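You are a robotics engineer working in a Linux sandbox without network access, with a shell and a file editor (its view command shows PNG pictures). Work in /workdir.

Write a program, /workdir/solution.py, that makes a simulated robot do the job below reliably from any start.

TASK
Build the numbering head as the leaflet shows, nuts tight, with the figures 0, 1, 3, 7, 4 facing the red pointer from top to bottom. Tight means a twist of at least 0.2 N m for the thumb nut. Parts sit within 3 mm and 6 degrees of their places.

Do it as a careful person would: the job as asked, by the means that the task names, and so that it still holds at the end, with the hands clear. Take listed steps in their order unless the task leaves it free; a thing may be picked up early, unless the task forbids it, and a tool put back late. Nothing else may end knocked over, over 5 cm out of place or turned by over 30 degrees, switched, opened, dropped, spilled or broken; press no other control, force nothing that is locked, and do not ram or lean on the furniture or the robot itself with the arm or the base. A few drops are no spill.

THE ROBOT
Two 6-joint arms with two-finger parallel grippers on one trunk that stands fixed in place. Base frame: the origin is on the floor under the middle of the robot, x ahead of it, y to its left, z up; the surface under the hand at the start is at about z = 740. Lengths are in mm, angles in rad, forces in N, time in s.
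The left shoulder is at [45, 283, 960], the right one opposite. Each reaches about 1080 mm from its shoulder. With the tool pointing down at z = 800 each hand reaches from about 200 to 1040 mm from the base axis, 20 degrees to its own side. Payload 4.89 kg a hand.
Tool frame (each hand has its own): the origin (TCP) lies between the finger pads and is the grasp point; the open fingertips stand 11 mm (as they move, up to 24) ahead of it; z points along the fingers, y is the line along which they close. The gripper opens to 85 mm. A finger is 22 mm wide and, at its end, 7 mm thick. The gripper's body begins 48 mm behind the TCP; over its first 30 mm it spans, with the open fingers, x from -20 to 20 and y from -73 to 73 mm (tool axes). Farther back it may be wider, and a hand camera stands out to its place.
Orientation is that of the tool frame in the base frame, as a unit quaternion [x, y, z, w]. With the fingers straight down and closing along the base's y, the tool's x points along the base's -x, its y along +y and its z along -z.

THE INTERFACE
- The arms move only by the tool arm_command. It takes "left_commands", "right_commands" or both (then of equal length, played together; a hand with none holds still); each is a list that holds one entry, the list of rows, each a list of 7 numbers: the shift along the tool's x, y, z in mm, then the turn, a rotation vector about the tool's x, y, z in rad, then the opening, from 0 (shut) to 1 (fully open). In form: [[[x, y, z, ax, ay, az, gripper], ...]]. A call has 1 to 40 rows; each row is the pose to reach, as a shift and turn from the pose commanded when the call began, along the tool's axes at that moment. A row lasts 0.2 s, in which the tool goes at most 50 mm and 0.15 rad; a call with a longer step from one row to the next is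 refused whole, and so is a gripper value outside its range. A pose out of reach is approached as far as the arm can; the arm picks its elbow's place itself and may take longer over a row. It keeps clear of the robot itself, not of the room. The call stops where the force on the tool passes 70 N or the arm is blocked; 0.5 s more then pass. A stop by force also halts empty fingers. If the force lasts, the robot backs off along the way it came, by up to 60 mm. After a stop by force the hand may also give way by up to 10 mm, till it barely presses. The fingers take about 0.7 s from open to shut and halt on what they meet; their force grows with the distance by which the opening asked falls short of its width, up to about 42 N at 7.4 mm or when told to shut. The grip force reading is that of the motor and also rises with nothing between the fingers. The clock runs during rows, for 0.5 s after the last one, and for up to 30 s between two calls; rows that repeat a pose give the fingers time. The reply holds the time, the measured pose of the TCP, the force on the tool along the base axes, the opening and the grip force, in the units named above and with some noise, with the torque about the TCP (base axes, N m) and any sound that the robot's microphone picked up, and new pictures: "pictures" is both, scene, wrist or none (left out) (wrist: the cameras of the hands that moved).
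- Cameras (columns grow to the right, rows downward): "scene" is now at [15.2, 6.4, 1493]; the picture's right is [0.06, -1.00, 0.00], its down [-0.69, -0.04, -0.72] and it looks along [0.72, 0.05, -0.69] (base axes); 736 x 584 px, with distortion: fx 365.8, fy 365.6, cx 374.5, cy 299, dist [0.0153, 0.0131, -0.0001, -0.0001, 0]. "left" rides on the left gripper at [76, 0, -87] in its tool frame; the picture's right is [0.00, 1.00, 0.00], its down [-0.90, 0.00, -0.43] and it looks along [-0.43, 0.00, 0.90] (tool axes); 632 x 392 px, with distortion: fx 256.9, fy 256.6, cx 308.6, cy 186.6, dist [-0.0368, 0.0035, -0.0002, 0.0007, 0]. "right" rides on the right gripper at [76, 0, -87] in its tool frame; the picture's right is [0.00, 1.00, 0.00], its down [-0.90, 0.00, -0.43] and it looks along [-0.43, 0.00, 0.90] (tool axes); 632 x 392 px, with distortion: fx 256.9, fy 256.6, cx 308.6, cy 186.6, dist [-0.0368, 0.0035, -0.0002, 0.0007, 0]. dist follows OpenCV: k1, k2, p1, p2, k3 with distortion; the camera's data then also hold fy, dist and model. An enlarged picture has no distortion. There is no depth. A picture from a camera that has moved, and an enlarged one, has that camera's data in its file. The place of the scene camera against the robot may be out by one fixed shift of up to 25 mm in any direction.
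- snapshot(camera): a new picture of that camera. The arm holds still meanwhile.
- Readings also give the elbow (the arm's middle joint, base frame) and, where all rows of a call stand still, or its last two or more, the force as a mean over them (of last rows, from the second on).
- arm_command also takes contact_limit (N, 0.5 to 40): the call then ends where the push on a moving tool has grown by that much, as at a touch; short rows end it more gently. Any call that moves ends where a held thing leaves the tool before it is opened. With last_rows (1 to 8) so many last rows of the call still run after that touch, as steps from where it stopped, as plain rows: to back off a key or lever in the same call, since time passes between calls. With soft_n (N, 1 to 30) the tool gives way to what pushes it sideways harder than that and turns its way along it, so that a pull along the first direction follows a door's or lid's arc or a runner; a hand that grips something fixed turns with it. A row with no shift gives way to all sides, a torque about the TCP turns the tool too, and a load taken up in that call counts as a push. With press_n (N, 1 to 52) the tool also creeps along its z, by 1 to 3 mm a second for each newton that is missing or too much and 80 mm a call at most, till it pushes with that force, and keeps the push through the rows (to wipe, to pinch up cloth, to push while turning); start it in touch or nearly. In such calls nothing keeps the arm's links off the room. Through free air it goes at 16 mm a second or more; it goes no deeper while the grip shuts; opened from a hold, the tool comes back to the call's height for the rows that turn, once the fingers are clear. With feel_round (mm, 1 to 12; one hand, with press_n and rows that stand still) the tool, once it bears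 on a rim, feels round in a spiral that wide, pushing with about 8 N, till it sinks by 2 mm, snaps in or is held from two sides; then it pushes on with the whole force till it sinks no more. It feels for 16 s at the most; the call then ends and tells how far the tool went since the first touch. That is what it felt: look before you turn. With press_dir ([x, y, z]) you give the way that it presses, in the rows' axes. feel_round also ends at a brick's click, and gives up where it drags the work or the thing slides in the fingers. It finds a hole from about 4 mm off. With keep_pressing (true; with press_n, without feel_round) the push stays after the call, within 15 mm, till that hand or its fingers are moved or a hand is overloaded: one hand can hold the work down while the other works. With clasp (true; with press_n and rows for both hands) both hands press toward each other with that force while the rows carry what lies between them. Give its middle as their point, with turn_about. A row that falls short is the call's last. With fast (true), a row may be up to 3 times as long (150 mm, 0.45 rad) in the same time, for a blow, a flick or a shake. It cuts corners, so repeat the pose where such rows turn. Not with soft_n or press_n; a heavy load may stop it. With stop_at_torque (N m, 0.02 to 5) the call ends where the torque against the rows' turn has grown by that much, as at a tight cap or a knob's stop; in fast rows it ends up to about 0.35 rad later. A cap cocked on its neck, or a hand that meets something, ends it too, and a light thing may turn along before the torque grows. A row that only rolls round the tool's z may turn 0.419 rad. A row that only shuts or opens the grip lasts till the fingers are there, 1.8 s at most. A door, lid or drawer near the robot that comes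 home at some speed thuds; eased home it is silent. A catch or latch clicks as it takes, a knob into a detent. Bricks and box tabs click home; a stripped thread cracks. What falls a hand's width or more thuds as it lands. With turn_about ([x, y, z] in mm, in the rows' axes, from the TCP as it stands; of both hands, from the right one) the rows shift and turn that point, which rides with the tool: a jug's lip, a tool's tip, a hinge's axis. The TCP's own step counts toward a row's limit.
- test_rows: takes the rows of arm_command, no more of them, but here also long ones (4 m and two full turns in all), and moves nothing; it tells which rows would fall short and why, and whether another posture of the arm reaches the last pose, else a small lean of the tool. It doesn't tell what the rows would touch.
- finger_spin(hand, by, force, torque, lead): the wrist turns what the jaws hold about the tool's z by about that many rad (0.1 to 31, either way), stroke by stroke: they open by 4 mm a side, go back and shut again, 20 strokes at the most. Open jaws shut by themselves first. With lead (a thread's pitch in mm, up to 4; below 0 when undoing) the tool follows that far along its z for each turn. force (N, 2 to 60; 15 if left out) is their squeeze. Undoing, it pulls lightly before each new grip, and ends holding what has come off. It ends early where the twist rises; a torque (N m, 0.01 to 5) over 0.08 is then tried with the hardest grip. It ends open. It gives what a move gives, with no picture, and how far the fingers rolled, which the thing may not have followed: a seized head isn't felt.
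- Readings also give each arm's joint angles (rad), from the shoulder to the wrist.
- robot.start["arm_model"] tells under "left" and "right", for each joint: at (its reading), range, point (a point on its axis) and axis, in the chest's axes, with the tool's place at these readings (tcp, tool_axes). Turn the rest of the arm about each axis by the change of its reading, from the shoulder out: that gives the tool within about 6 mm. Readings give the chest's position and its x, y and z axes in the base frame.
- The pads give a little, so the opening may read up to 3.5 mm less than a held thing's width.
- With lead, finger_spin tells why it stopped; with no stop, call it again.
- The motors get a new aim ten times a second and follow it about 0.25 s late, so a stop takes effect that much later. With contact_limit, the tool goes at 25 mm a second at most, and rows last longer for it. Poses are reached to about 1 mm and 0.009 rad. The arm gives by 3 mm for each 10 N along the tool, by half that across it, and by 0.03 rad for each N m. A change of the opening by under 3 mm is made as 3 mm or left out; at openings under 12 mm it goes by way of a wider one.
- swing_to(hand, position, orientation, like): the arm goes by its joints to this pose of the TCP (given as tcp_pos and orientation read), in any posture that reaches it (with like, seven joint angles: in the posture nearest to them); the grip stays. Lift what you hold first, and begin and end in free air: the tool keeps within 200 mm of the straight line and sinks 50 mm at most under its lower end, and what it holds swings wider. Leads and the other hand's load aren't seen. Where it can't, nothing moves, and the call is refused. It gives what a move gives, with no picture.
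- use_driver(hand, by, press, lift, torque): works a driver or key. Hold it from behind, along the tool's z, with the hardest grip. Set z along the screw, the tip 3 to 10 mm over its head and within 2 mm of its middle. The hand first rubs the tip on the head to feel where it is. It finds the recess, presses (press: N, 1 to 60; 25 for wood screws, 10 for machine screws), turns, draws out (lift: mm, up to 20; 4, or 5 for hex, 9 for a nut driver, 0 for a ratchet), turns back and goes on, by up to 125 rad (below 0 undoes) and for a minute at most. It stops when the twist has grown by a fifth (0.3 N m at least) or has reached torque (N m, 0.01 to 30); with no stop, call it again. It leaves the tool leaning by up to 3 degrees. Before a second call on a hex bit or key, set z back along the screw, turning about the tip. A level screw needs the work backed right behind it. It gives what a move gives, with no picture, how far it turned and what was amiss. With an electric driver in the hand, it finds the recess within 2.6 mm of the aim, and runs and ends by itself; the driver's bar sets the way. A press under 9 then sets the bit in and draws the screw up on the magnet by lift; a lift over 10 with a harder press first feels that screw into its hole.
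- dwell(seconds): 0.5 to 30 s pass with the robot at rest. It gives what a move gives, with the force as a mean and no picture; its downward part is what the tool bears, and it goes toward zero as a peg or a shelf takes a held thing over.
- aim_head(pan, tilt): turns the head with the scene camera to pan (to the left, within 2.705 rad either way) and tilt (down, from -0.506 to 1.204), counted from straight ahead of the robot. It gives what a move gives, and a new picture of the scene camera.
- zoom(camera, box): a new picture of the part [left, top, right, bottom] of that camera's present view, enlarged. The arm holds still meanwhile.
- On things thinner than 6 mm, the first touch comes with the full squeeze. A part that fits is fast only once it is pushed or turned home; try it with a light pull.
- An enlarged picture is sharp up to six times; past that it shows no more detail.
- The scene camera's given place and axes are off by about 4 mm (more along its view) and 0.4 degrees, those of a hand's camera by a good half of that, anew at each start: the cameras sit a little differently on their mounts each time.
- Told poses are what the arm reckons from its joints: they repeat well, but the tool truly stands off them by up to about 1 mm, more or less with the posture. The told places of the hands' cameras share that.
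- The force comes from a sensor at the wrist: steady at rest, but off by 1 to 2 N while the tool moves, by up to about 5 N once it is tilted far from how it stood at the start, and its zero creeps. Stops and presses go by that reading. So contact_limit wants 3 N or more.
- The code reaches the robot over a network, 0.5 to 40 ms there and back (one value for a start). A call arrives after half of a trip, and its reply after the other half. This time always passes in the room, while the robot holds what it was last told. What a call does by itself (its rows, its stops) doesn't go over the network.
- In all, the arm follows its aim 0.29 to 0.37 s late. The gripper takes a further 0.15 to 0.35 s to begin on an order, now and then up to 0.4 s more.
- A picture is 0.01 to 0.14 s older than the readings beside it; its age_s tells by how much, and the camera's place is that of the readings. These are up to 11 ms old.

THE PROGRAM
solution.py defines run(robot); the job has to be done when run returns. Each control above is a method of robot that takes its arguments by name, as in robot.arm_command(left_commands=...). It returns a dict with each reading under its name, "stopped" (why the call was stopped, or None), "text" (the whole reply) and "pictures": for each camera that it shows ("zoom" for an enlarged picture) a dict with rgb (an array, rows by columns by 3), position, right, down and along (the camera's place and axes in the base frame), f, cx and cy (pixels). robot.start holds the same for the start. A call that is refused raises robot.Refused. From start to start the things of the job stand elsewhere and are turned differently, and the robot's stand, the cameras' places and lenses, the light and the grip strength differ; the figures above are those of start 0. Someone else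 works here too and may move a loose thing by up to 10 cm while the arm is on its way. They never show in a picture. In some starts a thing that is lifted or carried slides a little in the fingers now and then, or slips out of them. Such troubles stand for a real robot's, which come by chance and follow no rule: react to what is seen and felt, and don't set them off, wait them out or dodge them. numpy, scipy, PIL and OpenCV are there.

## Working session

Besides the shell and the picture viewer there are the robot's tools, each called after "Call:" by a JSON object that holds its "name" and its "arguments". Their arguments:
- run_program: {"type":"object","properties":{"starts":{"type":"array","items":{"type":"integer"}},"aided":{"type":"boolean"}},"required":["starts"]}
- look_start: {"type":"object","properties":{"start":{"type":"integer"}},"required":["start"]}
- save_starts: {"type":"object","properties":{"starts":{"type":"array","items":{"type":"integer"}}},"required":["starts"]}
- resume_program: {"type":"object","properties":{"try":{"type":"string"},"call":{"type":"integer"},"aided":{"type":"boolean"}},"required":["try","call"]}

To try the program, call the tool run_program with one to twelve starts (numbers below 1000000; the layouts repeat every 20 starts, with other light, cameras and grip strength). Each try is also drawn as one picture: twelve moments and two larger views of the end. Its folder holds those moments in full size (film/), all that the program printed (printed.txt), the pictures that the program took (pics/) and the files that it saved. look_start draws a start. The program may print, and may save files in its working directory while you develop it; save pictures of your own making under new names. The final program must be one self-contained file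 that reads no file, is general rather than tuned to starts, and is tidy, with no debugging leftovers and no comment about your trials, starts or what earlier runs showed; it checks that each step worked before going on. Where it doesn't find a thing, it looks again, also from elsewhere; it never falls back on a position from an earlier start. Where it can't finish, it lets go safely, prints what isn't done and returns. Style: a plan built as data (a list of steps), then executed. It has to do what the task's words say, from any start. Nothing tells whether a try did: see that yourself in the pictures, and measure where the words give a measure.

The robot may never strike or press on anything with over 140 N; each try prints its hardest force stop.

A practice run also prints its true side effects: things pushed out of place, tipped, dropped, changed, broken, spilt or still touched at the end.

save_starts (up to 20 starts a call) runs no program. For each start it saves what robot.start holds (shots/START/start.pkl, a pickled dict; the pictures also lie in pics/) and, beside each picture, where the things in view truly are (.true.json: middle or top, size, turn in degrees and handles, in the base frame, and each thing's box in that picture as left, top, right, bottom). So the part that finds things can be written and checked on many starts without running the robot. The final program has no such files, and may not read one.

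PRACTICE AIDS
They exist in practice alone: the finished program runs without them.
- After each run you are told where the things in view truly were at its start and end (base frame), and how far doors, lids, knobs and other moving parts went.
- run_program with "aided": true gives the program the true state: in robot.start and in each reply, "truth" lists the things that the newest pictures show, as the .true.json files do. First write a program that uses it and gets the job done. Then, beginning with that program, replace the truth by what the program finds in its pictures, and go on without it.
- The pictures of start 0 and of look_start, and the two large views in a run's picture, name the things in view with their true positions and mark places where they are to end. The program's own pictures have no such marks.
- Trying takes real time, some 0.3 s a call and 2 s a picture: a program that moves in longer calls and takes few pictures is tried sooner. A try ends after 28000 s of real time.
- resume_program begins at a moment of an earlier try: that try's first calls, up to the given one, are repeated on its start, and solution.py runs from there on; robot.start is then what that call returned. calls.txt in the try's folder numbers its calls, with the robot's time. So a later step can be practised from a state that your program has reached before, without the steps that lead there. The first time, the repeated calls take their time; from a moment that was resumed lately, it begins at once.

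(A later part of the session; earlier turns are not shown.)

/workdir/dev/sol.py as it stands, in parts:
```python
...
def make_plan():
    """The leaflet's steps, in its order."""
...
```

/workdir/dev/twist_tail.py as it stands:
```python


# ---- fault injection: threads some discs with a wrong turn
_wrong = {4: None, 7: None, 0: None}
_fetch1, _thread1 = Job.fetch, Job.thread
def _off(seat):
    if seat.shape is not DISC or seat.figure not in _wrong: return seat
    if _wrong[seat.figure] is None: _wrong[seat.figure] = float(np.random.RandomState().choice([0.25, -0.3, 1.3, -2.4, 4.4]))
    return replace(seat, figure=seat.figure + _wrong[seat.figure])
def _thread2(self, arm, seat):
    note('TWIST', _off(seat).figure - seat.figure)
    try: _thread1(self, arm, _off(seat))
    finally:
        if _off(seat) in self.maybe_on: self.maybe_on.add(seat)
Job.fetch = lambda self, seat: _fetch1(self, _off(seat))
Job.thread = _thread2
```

```bash
cd /workdir && (cat dev/sol.py; echo 'DROPS={}; FROM=0.0; KEEP={0,1,2,3,4,5,19}'; cat dev/drop_tail.py dev/twist_tail.py) > solution.py && python3 -c "
import solution as s
print([x.words for x in s.make_plan()])" && cat dev/brief.py && cat dev/debug_tail.py
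```

```text
['find the base and the parts', 'bring the base within reach', 'put on the ring under figure 4', 'put on the disc with figure 4', 'put on the ring under figure 7', 'put on the disc with figure 7', 'take the hands away']
import sys,re,glob
for d in sys.argv[1:]:
    print('==',d); cur=None; out=[]
    for l in open(d+'/log.txt'):
        w=l.split()
        if len(w)<3: continue
        k=w[2]; n=lambda: [float(x) for x in re.findall(r'-?\d+\.\d*',l.split(k,1)[1])]
        if k=='STEP': out.append('\n%s %s %s:'%(w[0],w[1],' '.join(w[3:]).replace('put on the ','').replace('figure ','')[:14]))
        elif k=='grasp': g=n(); last='%s(%.1f,%.2f)%s'%(w[3][0].upper(),g[3],g[4],'' if w[-1]=='True' else '*')
        elif k=='part': out.append('p%s'%w[-1][1:])
        elif k=='plain': out.append('ANY')
        elif k=='grip': g=n(); out.append('%s g%.1f f%.0f'%(last if 'last' in dir() else '',g[3],g[6]))
        elif k=='held':
            a=re.findall(r'\[([^\]]*)\]',l); c1,a1,c0,a0=[[float(x) for x in s.split()] for s in a]; q=re.search(r'\] (\d\.\d+) ',l).group(1)
            out.append('h%s d%.1f/%.1f/%.0f'%(q[1:],c1[0]-c0[0],c1[2]-c0[2],a1[0]-a0[0]))
        elif k=='lowered': g=n(); out.append('drop%.0f'%g[3])
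        elif k=='felt': out.append('FELT%.0f'%n()[2])
        elif k=='seat':
            a=re.findall(r'\[([^\]]*)\]',l); c1,a1,c0,a0=[[float(x) for x in s.split()] for s in a]; q=re.search(r'\] (\d\.\d+) ',l).group(1); y=[float(x) for x in re.findall(r' y(-?\d+\.\d)',l)]
            out.append('s%s z%.1f'%(q[1:],c1[2]-c0[2])+(' y%.1f'%((y[0]-y[1]+18)%36-18) if 'disc' in l else ''))
        elif k=='base': 
            if float(w[-1])<0.65: out.append('b%s'%w[-1][1:])
        elif k=='TROUBLE': out.append('<<%s %s>>'%(w[0],' '.join(w[3:])[:60]))
        elif k=='SOUND': out.append('SOUND')
        elif k=='rest': out.append('REST')
        elif k=='spin': out.append('spin%s'%re.search(r'rolled: (\d+)',l).group(1))
    print(' '.join(out))


# ---- development logging
np.set_printoptions(precision=2, suppress=True, linewidth=250)
_D = dict(calls=0, robot=None, t=0, n=0)
_call0, _measure0 = Controls.call, measure
def _call(self, control, **a):
    _D['calls'] += 1
    r = _call0(self, control, **a)
    _D['t'] = r.get('t', _D['t'])
    if r.get('stopped'): note('stopped', control, r['stopped'][:70])
    snd = [l for l in r['text'].split('\n') if 'sound' in l or 'microphone' in l]
    if snd: note('SOUND', snd)
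    return r
Controls.call = _call
def measure(view, guesses, span, slack, *a, **k):
    thing, q = _measure0(view, guesses, span, slack, *a, **k)
    _D['last'] = (view, thing, q)
    return thing, q
def _fmt(x):
    if isinstance(x, Thing):
        return '%s%s y%.1f a%s' % (x.shape.name.split()[-1], x.centre.round(2), np.degrees(x.yaw), np.degrees(x.axes[:2, 2]).round(1))
    if isinstance(x, float): return '%.2f' % x
    if isinstance(x, str) and '\n' in x:
        return str([l for l in x.split('\n') if not l.startswith(('left_', 'right_', 'chest', 'head', 't:')) and 'joints allow' not in l])
    return str(x)
def note(*a):
    if isinstance(a[-1], View):
        _D['last'] = (a[-1], a[1], a[2]); a = a[:-1]
        if a[2] < 0.65 or not a[1].is_flat or a[1].lean > 1:
            import pickle
            v = _D['last'][0]
            pickle.dump(dict(rgb=v.rgb, eye=v.eye, axes=v.axes, f=v.f, middle=v.middle, cover=v.cover.astype(np.float16), name=a[1].shape.name, centre=a[1].centre, taxes=a[1].axes), open('view_%03d.pkl' % _D['calls'], 'wb'))
    if a[0] == 'STEP':
        import resource, time
        a = a + ('| %dMB %ds' % (resource.getrusage(resource.RUSAGE_SELF).ru_maxrss / 1024, time.process_time()),) if 'away' in a[1] else a
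    with open('log.txt', 'a') as f: f.write('%d t%.0f ' % (_D['calls'], _D['t']) + ' '.join(map(_fmt, a)) + '\n')
    if a[0] in ('base', 'calibration', 'part', 'held', 'seat') and 'last' in _D:
        view, thing, q = _D['last']
        im = view.rgb.copy(); im[view.cover > 0] = (im[view.cover > 0] * 0.7 + np.array([0, 0, 70])).astype(np.uint8)
        pts, px, _ = seen_edges(view, thing)
        for p in px[view.shows(pts)]: cv2.circle(im, (int(round(p[0] * 16)), int(round(p[1] * 16))), 12, (255, 0, 255), -1, cv2.LINE_AA, 4)
        cv2.putText(im, '%d %s %.2f' % (_D['calls'], a[0], q), (3, 380), 0, 0.7, (255, 255, 0), 2)
        cv2.imwrite('fit_%03d_%s.jpg' % (_D['calls'], a[0]), im[..., ::-1])
```

Call:
{"name": "run_program", "arguments": {"starts": [3,6,15,11,9,12]}}

```text
start 3: the program ran to its end; ended at 266 s after 137 calls; force stops 0; side effects: none; picture: runs/042_start3/film.png
truly, at the start (base frame, mm): numbering head base middle [900.0, 110.0, 805.0], turned 93.0 degrees; spacer ring middle [776.0, -177.0, 758.0], turned -112.0 degrees; figure disc middle [856.0, -49.0, 746.0], turned -83.0 degrees; spacer ring middle [832.0, -199.0, 758.0], turned -112.0 degrees; figure disc middle [831.0, 489.0, 746.0], turned 41.0 degrees; spacer ring middle [887.0, -221.0, 758.0], turned -112.0 degrees; figure disc middle [855.0, 243.0, 746.0], turned 35.0 degrees; spacer ring middle [943.0, -244.0, 758.0], turned -112.0 degrees; figure disc middle [868.0, 378.0, 746.0], turned 100.0 degrees; spacer ring middle [999.0, -266.0, 758.0], turned -112.0 degrees; figure disc middle [984.0, 448.0, 746.0], turned -87.0 degrees; distance sleeve middle [949.0, -85.0, 795.0], turned -98.0 degrees; top cheek middle [717.0, 88.0, 744.0], turned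 -151.0 degrees; thumb nut middle [828.0, -359.0, 747.0], turned -147.0 degrees; thumb nut middle [764.0, -102.0, 747.0], turned -109.0 degrees
truly, at the end (base frame, mm): numbering head base middle [878.0, 115.0, 805.0], turned 87.0 degrees; spacer ring middle [892.0, 114.0, 760.0], turned -111.0 degrees; figure disc middle [856.0, -49.0, 746.0], turned -83.0 degrees; spacer ring middle [892.0, 114.0, 778.0], turned -110.0 degrees; figure disc middle [892.0, 114.0, 769.0], turned -58.0 degrees; spacer ring middle [887.0, -221.0, 758.0], turned -112.0 degrees; figure disc middle [892.0, 114.0, 787.0], turned -165.0 degrees; spacer ring middle [943.0, -244.0, 758.0], turned -112.0 degrees; figure disc middle [868.0, 378.0, 746.0], turned 100.0 degrees; spacer ring middle [999.0, -266.0, 758.0], turned -112.0 degrees; figure disc middle [984.0, 448.0, 746.0], turned -87.0 degrees; distance sleeve middle [949.0, -85.0, 795.0], turned -98.0 degrees; top cheek middle [717.0, 88.0, 744.0], turned -151.0 degrees; thumb nut middle [828.0, -359.0, 747.0], turned -147.0 degrees; thumb nut middle [764.0, -102.0, 747.0], turned -109.0 degrees
The numbering head is built and both nuts are tight.

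start 6: the program ran to its end; ended at 282 s after 138 calls; force stops 0; side effects: none; picture: runs/042_start6/film.png
truly, at the start (base frame, mm): numbering head base middle [760.0, -130.0, 805.0], turned 99.0 degrees; spacer ring middle [698.0, -271.0, 758.0], turned -89.0 degrees; figure disc middle [869.0, 34.0, 746.0], turned -90.0 degrees; spacer ring middle [758.0, -270.0, 758.0], turned -89.0 degrees; figure disc middle [785.0, 143.0, 746.0], turned -56.0 degrees; spacer ring middle [818.0, -270.0, 758.0], turned -89.0 degrees; figure disc middle [864.0, 282.0, 746.0], turned 116.0 degrees; spacer ring middle [878.0, -269.0, 758.0], turned -89.0 degrees; figure disc middle [711.0, 313.0, 746.0], turned -112.0 degrees; spacer ring middle [938.0, -268.0, 758.0], turned -89.0 degrees; figure disc middle [1016.0, 323.0, 746.0], turned -51.0 degrees; distance sleeve middle [878.0, -101.0, 795.0], turned -94.0 degrees; top cheek middle [769.0, 7.0, 744.0], turned -99.0 degrees; thumb nut middle [640.0, -340.0, 747.0], turned 74.0 degrees; thumb nut middle [801.0, -372.0, 747.0], turned 91.0 degrees; spacer board middle [818.0, -270.0, 748.0], turned -89.0 degrees
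truly, at the end (base frame, mm): numbering head base middle [760.0, -130.0, 805.0], turned 99.0 degrees; spacer ring middle [774.0, -127.0, 760.0], turned -94.0 degrees; figure disc middle [869.0, 34.0, 746.0], turned -90.0 degrees; spacer ring middle [773.0, -128.0, 778.0], turned -90.0 degrees; figure disc middle [773.0, -128.0, 787.0], turned -153.0 degrees; spacer ring middle [818.0, -270.0, 758.0], turned -89.0 degrees; figure disc middle [864.0, 282.0, 746.0], turned 116.0 degrees; spacer ring middle [878.0, -269.0, 758.0], turned -89.0 degrees; figure disc middle [774.0, -128.0, 769.0], turned -44.0 degrees; spacer ring middle [938.0, -268.0, 758.0], turned -89.0 degrees; figure disc middle [1016.0, 323.0, 746.0], turned -51.0 degrees; distance sleeve middle [878.0, -101.0, 795.0], turned -94.0 degrees; top cheek middle [769.0, 7.0, 744.0], turned -99.0 degrees; thumb nut middle [640.0, -340.0, 747.0], turned 74.0 degrees; thumb nut middle [801.0, -372.0, 747.0], turned 91.0 degrees
The numbering head is built and both nuts are tight.

start 15: the program ran to its end; ended at 270 s after 128 calls; force stops 0; side effects: none; picture: runs/042_start15/film.png
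truly, at the start (base frame, mm): numbering head base middle [738.0, -63.0, 805.0], turned 112.0 degrees; spacer ring middle [740.0, -344.0, 758.0], turned -96.0 degrees; figure disc middle [872.0, -30.0, 746.0], turned -158.0 degrees; spacer ring middle [800.0, -350.0, 758.0], turned -96.0 degrees; figure disc middle [744.0, 105.0, 746.0], turned -116.0 degrees; spacer ring middle [860.0, -356.0, 758.0], turned -96.0 degrees; figure disc middle [852.0, 378.0, 746.0], turned 174.0 degrees; spacer ring middle [919.0, -362.0, 758.0], turned -96.0 degrees; figure disc middle [836.0, 177.0, 746.0], turned 38.0 degrees; spacer ring middle [979.0, -368.0, 758.0], turned -96.0 degrees; figure disc middle [708.0, 229.0, 746.0], turned 168.0 degrees; distance sleeve middle [883.0, -161.0, 795.0], turned -62.0 degrees; top cheek middle [667.0, -349.0, 744.0], turned 178.0 degrees; thumb nut middle [1085.0, -389.0, 747.0], turned 30.0 degrees; thumb nut middle [786.0, -218.0, 747.0], turned -90.0 degrees; spacer board middle [860.0, -356.0, 748.0], turned -96.0 degrees
truly, at the end (base frame, mm): numbering head base middle [738.0, -63.0, 805.0], turned 112.0 degrees; spacer ring middle [751.0, -58.0, 760.0], turned -100.0 degrees; figure disc middle [872.0, -30.0, 746.0], turned -158.0 degrees; spacer ring middle [751.0, -58.0, 778.0], turned -96.0 degrees; figure disc middle [751.0, -58.0, 787.0], turned -140.0 degrees; spacer ring middle [860.0, -356.0, 758.0], turned -96.0 degrees; figure disc middle [852.0, 378.0, 746.0], turned 174.0 degrees; spacer ring middle [919.0, -362.0, 758.0], turned -96.0 degrees; figure disc middle [836.0, 177.0, 746.0], turned 38.0 degrees; spacer ring middle [979.0, -368.0, 758.0], turned -96.0 degrees; figure disc middle [751.0, -58.0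, 769.0], turned -33.0 degrees; distance sleeve middle [883.0, -161.0, 795.0], turned -62.0 degrees; top cheek middle [667.0, -349.0, 744.0], turned 178.0 degrees; thumb nut middle [1085.0, -389.0, 747.0], turned 30.0 degrees; thumb nut middle [786.0, -218.0, 747.0], turned -90.0 degrees
The numbering head is built and both nuts are tight.

start 11: the program ran to its end; ended at 505 s after 237 calls; force stops 0; side effects: none; picture: runs/042_start11/film.png
truly, at the start (base frame, mm): numbering head base middle [804.0, 45.0, 805.0], turned 88.0 degrees; spacer ring middle [770.0, -184.0, 758.0], turned -90.0 degrees; figure disc middle [721.0, 401.0, 746.0], turned -49.0 degrees; spacer ring middle [830.0, -185.0, 758.0], turned -90.0 degrees; figure disc middle [766.0, 178.0, 746.0], turned 105.0 degrees; spacer ring middle [890.0, -185.0, 758.0], turned -90.0 degrees; figure disc middle [917.0, 189.0, 746.0], turned 80.0 degrees; spacer ring middle [950.0, -185.0, 758.0], turned -90.0 degrees; figure disc middle [836.0, 259.0, 746.0], turned 150.0 degrees; spacer ring middle [1010.0, -186.0, 758.0], turned -90.0 degrees; figure disc middle [836.0, 450.0, 746.0], turned -97.0 degrees; distance sleeve middle [921.0, -34.0, 795.0], turned -82.0 degrees; top cheek middle [891.0, -117.0, 744.0], turned 92.0 degrees; thumb nut middle [734.0, -107.0, 747.0], turned -142.0 degrees; thumb nut middle [1026.0, -366.0, 747.0], turned 33.0 degrees
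truly, at the end (base frame, mm): numbering head base middle [804.0, 45.0, 805.0], turned 88.0 degrees; spacer ring middle [818.0, 45.0, 760.0], turned -89.0 degrees; figure disc middle [818.0, 45.0, 769.0], turned -57.0 degrees; spacer ring middle [818.0, 45.0, 778.0], turned -95.0 degrees; figure disc middle [818.0, 44.0, 787.0], turned -164.0 degrees; spacer ring middle [890.0, -185.0, 758.0], turned -90.0 degrees; figure disc middle [917.0, 189.0, 746.0], turned 80.0 degrees; spacer ring middle [950.0, -185.0, 758.0], turned -90.0 degrees; figure disc middle [836.0, 259.0, 746.0], turned 150.0 degrees; spacer ring middle [1010.0, -186.0, 758.0], turned -90.0 degrees; figure disc middle [836.0, 450.0, 746.0], turned -97.0 degrees; distance sleeve middle [921.0, -34.0, 795.0], turned -82.0 degrees; top cheek middle [891.0, -117.0, 744.0], turned 92.0 degrees; thumb nut middle [734.0, -107.0, 747.0], turned -142.0 degrees; thumb nut middle [1026.0, -366.0, 747.0], turned 33.0 degrees
put on the disc with figure 4: the figure disc doesn't sit right
put on the disc with figure 4: the figure disc doesn't sit right
put on the disc with figure 7: the figure disc doesn't sit right
The numbering head is built and both nuts are tight.

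start 9: the program ran to its end; ended at 271 s after 132 calls; force stops 0; side effects: none; picture: runs/042_start9/film.png
truly, at the start (base frame, mm): numbering head base middle [698.0, 75.0, 805.0], turned 95.0 degrees; spacer ring middle [769.0, -140.0, 758.0], turned -88.0 degrees; figure disc middle [906.0, 135.0, 746.0], turned 107.0 degrees; spacer ring middle [829.0, -139.0, 758.0], turned -88.0 degrees; figure disc middle [671.0, 205.0, 746.0], turned 147.0 degrees; spacer ring middle [889.0, -137.0, 758.0], turned -88.0 degrees; figure disc middle [738.0, 306.0, 746.0], turned -10.0 degrees; spacer ring middle [949.0, -135.0, 758.0], turned -88.0 degrees; figure disc middle [797.0, 183.0, 746.0], turned 108.0 degrees; spacer ring middle [1009.0, -133.0, 758.0], turned -88.0 degrees; figure disc middle [791.0, 550.0, 746.0], turned 127.0 degrees; distance sleeve middle [857.0, -34.0, 795.0], turned -98.0 degrees; top cheek middle [755.0, -27.0, 744.0], turned 92.0 degrees; thumb nut middle [784.0, -318.0, 747.0], turned 25.0 degrees; thumb nut middle [674.0, -268.0, 747.0], turned 68.0 degrees; spacer board middle [889.0, -137.0, 748.0], turned -88.0 degrees
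truly, at the end (base frame, mm): numbering head base middle [698.0, 75.0, 805.0], turned 95.0 degrees; spacer ring middle [712.0, 76.0, 760.0], turned -88.0 degrees; figure disc middle [906.0, 135.0, 746.0], turned 107.0 degrees; spacer ring middle [712.0, 76.0, 778.0], turned -87.0 degrees; figure disc middle [712.0, 76.0, 769.0], turned -49.0 degrees; spacer ring middle [889.0, -137.0, 758.0], turned -88.0 degrees; figure disc middle [712.0, 77.0, 787.0], turned -157.0 degrees; spacer ring middle [949.0, -135.0, 758.0], turned -88.0 degrees; figure disc middle [797.0, 183.0, 746.0], turned 108.0 degrees; spacer ring middle [1009.0, -133.0, 758.0], turned -88.0 degrees; figure disc middle [791.0, 550.0, 746.0], turned 127.0 degrees; distance sleeve middle [857.0, -34.0, 795.0], turned -98.0 degrees; top cheek middle [755.0, -27.0, 744.0], turned 92.0 degrees; thumb nut middle [784.0, -318.0, 747.0], turned 25.0 degrees; thumb nut middle [674.0, -268.0, 747.0], turned 68.0 degrees
The numbering head is built and both nuts are tight.

start 12: the program ran to its end; ended at 256 s after 127 calls; force stops 0; side effects: none; picture: runs/042_start12/film.png
truly, at the start (base frame, mm): numbering head base middle [789.0, 65.0, 805.0], turned -7.0 degrees; spacer ring middle [645.0, -190.0, 758.0], turned -90.0 degrees; figure disc middle [728.0, 296.0, 746.0], turned 29.0 degrees; spacer ring middle [705.0, -189.0, 758.0], turned -90.0 degrees; figure disc middle [667.0, 517.0, 746.0], turned 82.0 degrees; spacer ring middle [765.0, -189.0, 758.0], turned -90.0 degrees; figure disc middle [862.0, 321.0, 746.0], turned 100.0 degrees; spacer ring middle [825.0, -189.0, 758.0], turned -90.0 degrees; figure disc middle [783.0, 186.0, 746.0], turned -39.0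 degrees; spacer ring middle [885.0, -189.0, 758.0], turned -90.0 degrees; figure disc middle [814.0, 552.0, 746.0], turned -15.0 degrees; distance sleeve middle [756.0, -104.0, 795.0], turned -65.0 degrees; top cheek middle [679.0, 88.0, 744.0], turned -156.0 degrees; thumb nut middle [790.0, -326.0, 747.0], turned -4.0 degrees; thumb nut middle [1062.0, -199.0, 747.0], turned -152.0 degrees; spacer board middle [765.0, -189.0, 748.0], turned -90.0 degrees
truly, at the end (base frame, mm): numbering head base middle [789.0, 66.0, 805.0], turned -7.0 degrees; spacer ring middle [787.0, 52.0, 760.0], turned -127.0 degrees; figure disc middle [787.0, 52.0, 787.0], turned 102.0 degrees; spacer ring middle [787.0, 52.0, 778.0], turned -131.0 degrees; figure disc middle [787.0, 52.0, 769.0], turned -151.0 degrees; spacer ring middle [765.0, -189.0, 758.0], turned -90.0 degrees; figure disc middle [862.0, 321.0, 746.0], turned 100.0 degrees; spacer ring middle [825.0, -189.0, 758.0], turned -90.0 degrees; figure disc middle [783.0, 186.0, 746.0], turned -39.0 degrees; spacer ring middle [885.0, -189.0, 758.0], turned -90.0 degrees; figure disc middle [814.0, 552.0, 746.0], turned -15.0 degrees; distance sleeve middle [756.0, -104.0, 795.0], turned -65.0 degrees; top cheek middle [679.0, 88.0, 744.0], turned -156.0 degrees; thumb nut middle [790.0, -326.0, 747.0], turned -4.0 degrees; thumb nut middle [1062.0, -199.0, 747.0], turned -152.0 degrees
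The numbering head is built and both nuts are tight.
```

```bash
cd /workdir && cp dev/final.py solution.py && awk 'length>120 {print FILENAME": "FNR": "$0}' dev/final.py; python3 - <<'E'
import ast, collections, re
src=open('dev/final.py').read(); t=ast.parse(src)
loads=collections.Counter()
for n in ast.walk(t):
    if isinstance(n,ast.Name) and isinstance(n.ctx,ast.Load): loads[n.id]+=1
    if isinstance(n,ast.Attribute) and isinstance(n.ctx,ast.Load): loads[n.attr]+=1
for n in ast.walk(t):
    if isinstance(n,(ast.FunctionDef,ast.ClassDef)) and not loads[n.name] and not n.name.startswith('__'): print('unused def',n.name)
    if isinstance(n,(ast.Import,ast.ImportFrom)):
        for a in n.names:
            if not loads[a.asname or a.name]: print('unused import',a.name)
    if isinstance(n,ast.Attribute) and isinstance(n.ctx,ast.Store) and not loads[n.attr]: print('unused attr',n.attr)
for n in t.body:
    if isinstance(n,ast.Assign):
        for x in ast.walk(n):
            if isinstance(x,ast.Name) and isinstance(x.ctx,ast.Store) and not loads[x.id]: print('unused global',x.id)
for f in ast.walk(t):
    if isinstance(f,ast.FunctionDef):
        st={x.id for x in ast.walk(f) if isinstance(x,ast.Name) and isinstance(x.ctx,ast.Store)}|{a.arg for a in f.args.args}
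        ld={x.id for x in ast.walk(f) if isinstance(x,ast.Name) and isinstance(x.ctx,ast.Load)}
        for v in st-ld-{'_','self'}: print('unused local',f.name,v)
import builtins
glob={x.id for n in t.body for x in ast.walk(n) if isinstance(x,ast.Name) and isinstance(x.ctx,ast.Store)}|{n.name for n in ast.walk(t) if isinstance(n,(ast.FunctionDef,ast.ClassDef))}|{a.asname or a.name for n in ast.walk(t) if isinstance(n,(ast.Import,ast.ImportFrom)) for a in n.names}|{a.arg for n in ast.walk(t) if isinstance(n,ast.arguments) for a in n.args+([n.kwarg] if n.kwarg else [])+([n.vararg] if n.vararg else [])}|{n.name for n in ast.walk(t) if isinstance(n,ast.ExceptHandler)}
for n in ast.walk(t):
    if isinstance(n,ast.Name) and isinstance(n.ctx,ast.Load) and n.id not in glob and not hasattr(builtins,n.id): print('undefined',n.id,n.lineno)
E
cat build.sh
```

```text
dev/final.py: 1989:     plan = [Step("find the base and the parts", Job.look_round), Step("bring the base within reach", Job.bring_base_near)]
unused def run
#!/bin/bash
# dev/sol.py = parts + logging; dev/final.py = parts without the note() lines
cd /workdir; cat dev/p[0-9]*.py dev/debug_tail.py > dev/sol.py
cat dev/p[0-9]*.py | grep -v '^ *note(' > dev/final.py
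```

```bash
cd /workdir && python3 dev/brief.py runs/042_start11 runs/042_start3 | cut -c1-1500
```

```text
== runs/042_start11

0 t0 find the base : 
28 t68 bring the base: 
28 t68 ring under 4: p.90 p.90 R(-0.0,0.00) g25.9 f0 h.74 d-0.3/0.2/0 drop46 s.70 z1.0 
46 t101 disc with 4: p.92 p.83 L(-0.2,-0.16) g46.8 f1 h.86 d0.3/-0.3/-0 drop37 s.69 z0.8 y17.6 L(-0.2,-0.16) g46.8 f1 s.77 z0.3 y9.7 L(-0.2,-0.16) g46.8 f0 s.80 z0.1 y2.3 <<91 the figure disc doesn't sit right>> s.73 z0.1 y2.1 L(-0.2,-0.16) g46.8 f0 s.76 z0.4 y-5.6 L(-0.2,-0.16) g46.8 f1 s.76 z0.4 y-13.0 <<122 the figure disc doesn't sit right>> s.72 z0.4 y-13.3 L(-0.2,-0.16) g46.8 f1 s.76 z0.7 y15.5 L(-0.2,-0.16) g46.8 f-1 s.80 z0.3 y-0.7 
155 t346 ring under 7: p.90 p.87 R(-0.0,0.00) g25.9 f1 h.76 d-0.5/0.3/1 drop55 s.66 z-0.3 
173 t374 disc with 7: p.86 p.87 L(-0.1,0.00) g46.8 f1 h.92 d0.2/2.7/0 drop19 s.73 z0.3 y13.6 L(-0.1,0.00) g46.8 f0 s.76 z0.4 y-14.9 L(-0.1,0.00) g46.8 f1 s.73 z0.1 y-7.5 <<215 the figure disc doesn't sit right>> s.74 z-0.1 y-7.8 L(-0.1,0.00) g46.8 f-0 s.72 z-0.3 y0.3 
235 t498 take the hands:
== runs/042_start3

0 t0 find the base : 
30 t74 bring the base: L(-0.1,0.00) g8.1 f1 
40 t99 ring under 4: p.91 p.90 L(-0.4,0.16) g26.0 f0 h.78 d0.2/0.2/0 drop46 s.74 z0.3 
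58 t126 disc with 4: p.90 p.91 L(-0.5,0.00) g46.8 f0 h.90 d0.0/-0.3/0 drop39 s.73 z0.3 y-7.2 L(-0.5,0.00) g46.8 f2 s.81 z0.4 y-0.1 
87 t176 ring under 7: p.90 p.92 L(-0.4,0.47) g26.0 f1 h.84 d-0.4/0.2/0 drop42 s.77 z-0.1 
105 t204 disc with 7: p.93 p.87 L(-0.0,-0.16) g46.8 f1 h.89 d0.3/0.1/0 drop19 s.71 z0.2 y-8.4 L(-0.0,-0.16) g46.8 f2 s.80 z0.2 y0.7 
135 t259 take the hands:
```

```bash
cd /workdir && cp -r dev /tmp/dev_before_043 && cat dev/ed.py && grep -n "def head_view" -A 75 dev/p7_bench.py && grep -n "def sweep" -A 12 dev/p7_bench.py && grep -n "def line_up_hands" -A 36 dev/p7_bench.py && grep -n "def base(self)" -A 8 dev/p5_survey.py && grep -rn "\.base()\|find_base\|base_from_head\|\.head\b" dev/*.py | grep -v "^dev/sol\|^dev/final"
```

```text
def sub(f,a,b,n=1):
    f='/workdir/dev/'+f if not f.startswith('/') else f
    s=open(f).read(); assert s.count(a)>=1,(f,a); assert n==0 or s.count(a)==n,(f,a,s.count(a)); open(f,'w').write(s.replace(a,b))
193:    def head_view(self, points):
194-        if self.head is None:
195-            self.head = self.controls.call("aim_head", pan=0.0, tilt=0.7)["pictures"]["scene"]
196-        picture = self.controls.zoom("scene", View(self.head, self.head["position"] + self.head_shift), points)
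197-        return View(picture, picture["position"] + self.head_shift)
198-
199:    def head_views(self):
200-        self.park_both()
201-        return [self.head_view(np.array([[x, y, z] for x, z in ((540, TABLE_Z), (1180, TABLE_Z), (1000, 900))
202-                                         for y in (middle - 270, middle + 270)])) for middle in (-500, 0, 500)]
203-
204-    def survey(self):
205-        """Finds all that is on the table with the head camera, and where something unknown has turned up."""
206-        self.find_parts(self.find_fixtures())
207-        known = [self.base] + self.assembly() + self.loose
208-        if self.first_map is None:
209-            self.first_map, self.first_things = self.map, [copy(thing) for thing in known]
210-        self.newcomers = self.map.newcomers(self.first_map, known + self.first_things)
211-        note("newcomers", *self.newcomers)
212-
213-    def find_fixtures(self):
214-        """Finds the table, the leaflet and the base with the head camera; returns its map."""
215-        table_map = TableMap([self.head_views()])
216-        self.table, self.leaflet = table_map.table, table_map.leaflet()
217-        for arm in self.arms:
218-            arm.bound = np.max(arm.sign * GRID[self.table][:, 1]) - WALL_GAP
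219-        table_map.hide(self.leaflet.corners())
220-        self.find_base(table_map.base())
221-        return table_map
222-
223-    def fit_base(self, view, spot, yaws, span, rise, seats=()):
224-        """The base near the spot, about rise at most off its height; a part may be at each of the seats."""
225-        def fit(near, yaws, span, apart):
226-            sight = (near.centre - view.eye) / (near.centre - view.eye)[2]
227-            guesses = [standing(near.shape, near.centre + sight * (floor - near.bottom), floor, yaw)
228-                       for floor in TABLE_Z + np.unique(np.outer([-1, 1], np.arange(0, rise / 4, apart)))
229-                       for yaw in yaws]
230-            return measure(view, guesses, span, (5, 5, rise / 8, 0.003, 0.003, 0.05),
231-                           likely=lambda base: np.exp(-((base.bottom - TABLE_Z) / rise) ** 2))
232-
233-        base = standing(BASE if self.to_mount(CHEEK) else STACKED_BASE, spot, yaw=yaws[0])
234-        for seat in (*self.filled, *seats):
235-            view.hide(seat.on(base).corners() - UP)
236-        base, quality = fit(base, yaws, span, 16)
237-        if quality < CLEAR_FIT:
238-            closer = fit(base, base.yaw + np.arange(-3, 4) * 0.035, max(8, span), 7)
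239-            base, quality = max((base, quality), closer, key=lambda entry: entry[1])
240-        note("base", base, quality)
241-        return base if quality > GOOD_FIT else None
242-
243-    def base_from_head(self, spot):
244-        rough = [standing(BASE, spot), standing(POST, spot, PLATE_Z)]
245-        return self.head_view(np.vstack([surroundings(thing, 45) for thing in rough]))
246-
247-    def find_base(self, spot):
248-        view = self.base_from_head(spot)
249-        base = self.lined_up and self.fit_base(view, self.base.centre, [self.base.yaw], 6, 4)
250-        if not base:
251-            view.cover[:] = 0
252-            yaws = np.arange(48) * np.pi / 24 + (self.base.yaw if self.base else 0)
253-            base = self.fit_base(view, spot, yaws, 25, 6 if self.lined_up else 120)
254-        if not base:
255-            raise Trouble("the base isn't seen clearly")
256-        self.base = base
257-
258-    def find_parts(self, table_map):
259-        for thing in self.assembly():
260-            table_map.hide(thing.corners())
261-        sightings = [(thing, eye) for thing, eye in table_map.parts(self.base)
262-                     if self.to_mount(thing.shape) and not self.behind_leaflet(thing)]
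263-        self.find_holders([thing for thing, _ in sightings])
264-        hidden = [old for old in self.loose if not table_map.shows(old) or any(new.covers(old) for new, _ in sightings)]
265-        self.loose = []
266-        for thing in [self.settled(thing, eye) for thing, eye in sightings]:
267-            self.add_loose(thing)
268-        for old in hidden:
269-            if self.missing(old.shape) > 0 and not any(old.may_be(new) for new in self.loose):
270-                self.add_loose(old)
271-        self.map = table_map
272-        note("survey", self.base, self.leaflet, self.board, *self.loose)
273-
274-    def find_holders(self, parts):
291:    def sweep(self):
292-        """Looks for the parts from both hands, from many places over the table."""
293-        cameras = [[], []]
294-        for arm, views in zip(self.arms, cameras):
295-            for x, y in ((680, 450), (680, 250), (680, 60), (830, 60), (830, 250), (830, 450)):
296-                self.fly(arm, np.array([x, arm.sign * y, 980, 0, 0]))
297-                views.append(arm.view(GRID[self.table] + TABLE_Z * UP))
298-        table_map = TableMap(cameras, self.table)
299-        table_map.hide(surroundings(self.leaflet, 8))
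300-        self.find_parts(table_map)
301-
302-    def find_fallen(self, shape):
303-        """Looks closely for a part: among look-alikes, newcomers and patches of its colour, and round the posts."""
338:    def line_up_hands(self):
339-        """Finds how far each hand's camera sits off its told place, from views of the base."""
340-        from_head = self.base
341-        for arm in sorted(self.arms, key=lambda arm: norm(arm.shoulder - from_head.centre)):
342-            rows, tips = [], []
343-            for offset in (0.0, -1.4, 1.4):
344-                pose = arm.drawn_in(np.array([*self.base.centre[:2], TIP_Z + 50, 0, 0]))
345-                pose[3] = arm.posture(pose)[0] + offset
346-                self.fly(arm, pose)
347-                span, turns = (40, np.arange(4) * np.pi / 2) if self.base is from_head else (10, np.zeros(1))
348-                view = self.base_view(arm, span)
349-                base = self.fit_base(view, self.base.centre, self.base.yaw + turns, span, 30)
350-                if base:
351-                    self.base = at_best_depth(view, base)
352-                    note("depth", self.base)
353-                    rows.append(np.hstack([np.eye(3)[:, :2], arm.axes]))
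354-                    tips.append(post_tips(self.base) - TIP_Z * UP)
355-            if len(rows) < 2:
356-                raise Trouble(f"the {arm.side} hand's camera doesn't see the base")
357-            error = np.linalg.lstsq(np.vstack(rows), np.concatenate(tips), rcond=None)[0][2:]
358-            note("eye error", error)
359-            arm.eye = arm.eye - error
360-            self.base.centre = self.base.centre - rows[-1][:, 2:] @ error
361-
362-    def line_up_head(self):
363-        """Finds how far the head camera sits off its told place, from the base as the hands have measured it."""
364-        self.park_both()
365-        seen = self.fit_base(self.base_from_head(self.base.centre), self.base.centre, [self.base.yaw], 35, 120)
366-        if seen is None or norm(self.base.centre - seen.centre) > 45:
367-            raise Trouble("the head camera doesn't see the base where the hands do")
368-        self.head_shift, self.lined_up = self.base.centre - seen.centre, True
369-        note("head shift", self.head_shift)
370-
371-    def look_at(self, arm, thing, span, least=GOOD_FIT):
372-        """Measures a loose part near where it was last seen, whichever way it lies; None if it isn't there."""
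373-        self.loose = [other for other in self.loose if other is not thing]
374-        floors = {self.floor_under(thing.centre + out * span * heading(angle) + 200 * UP)
78:    def base(self):
79-        """Where the plate of the base lies, roughly."""
80-        share = cv2.blur(self.layer("green", PLATE_Z - 5).astype(np.float32), (65, 65)) * self.table
81-        if share.max() < 0.4:
82-            raise Trouble("the base isn't seen")
83-        return GRID.reshape(-1, 3)[share.argmax()]
84-
85-    def matches(self, colour, z, outline, yaws=(0.0,), least=0.35):
86-        """Places and yaws at which the colour fills an outline but not the band round it."""
dev/p7_bench.py:49:        self.head, self.head_shift, self.lined_up = None, np.zeros(3), False
dev/p7_bench.py:194:        if self.head is None:
dev/p7_bench.py:195:            self.head = self.controls.call("aim_head", pan=0.0, tilt=0.7)["pictures"]["scene"]
dev/p7_bench.py:196:        picture = self.controls.zoom("scene", View(self.head, self.head["position"] + self.head_shift), points)
dev/p7_bench.py:220:        self.find_base(table_map.base())
dev/p7_bench.py:243:    def base_from_head(self, spot):
dev/p7_bench.py:247:    def find_base(self, spot):
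dev/p7_bench.py:248:        view = self.base_from_head(spot)
dev/p7_bench.py:365:        seen = self.fit_base(self.base_from_head(self.base.centre), self.base.centre, [self.base.yaw], 35, 120)
```

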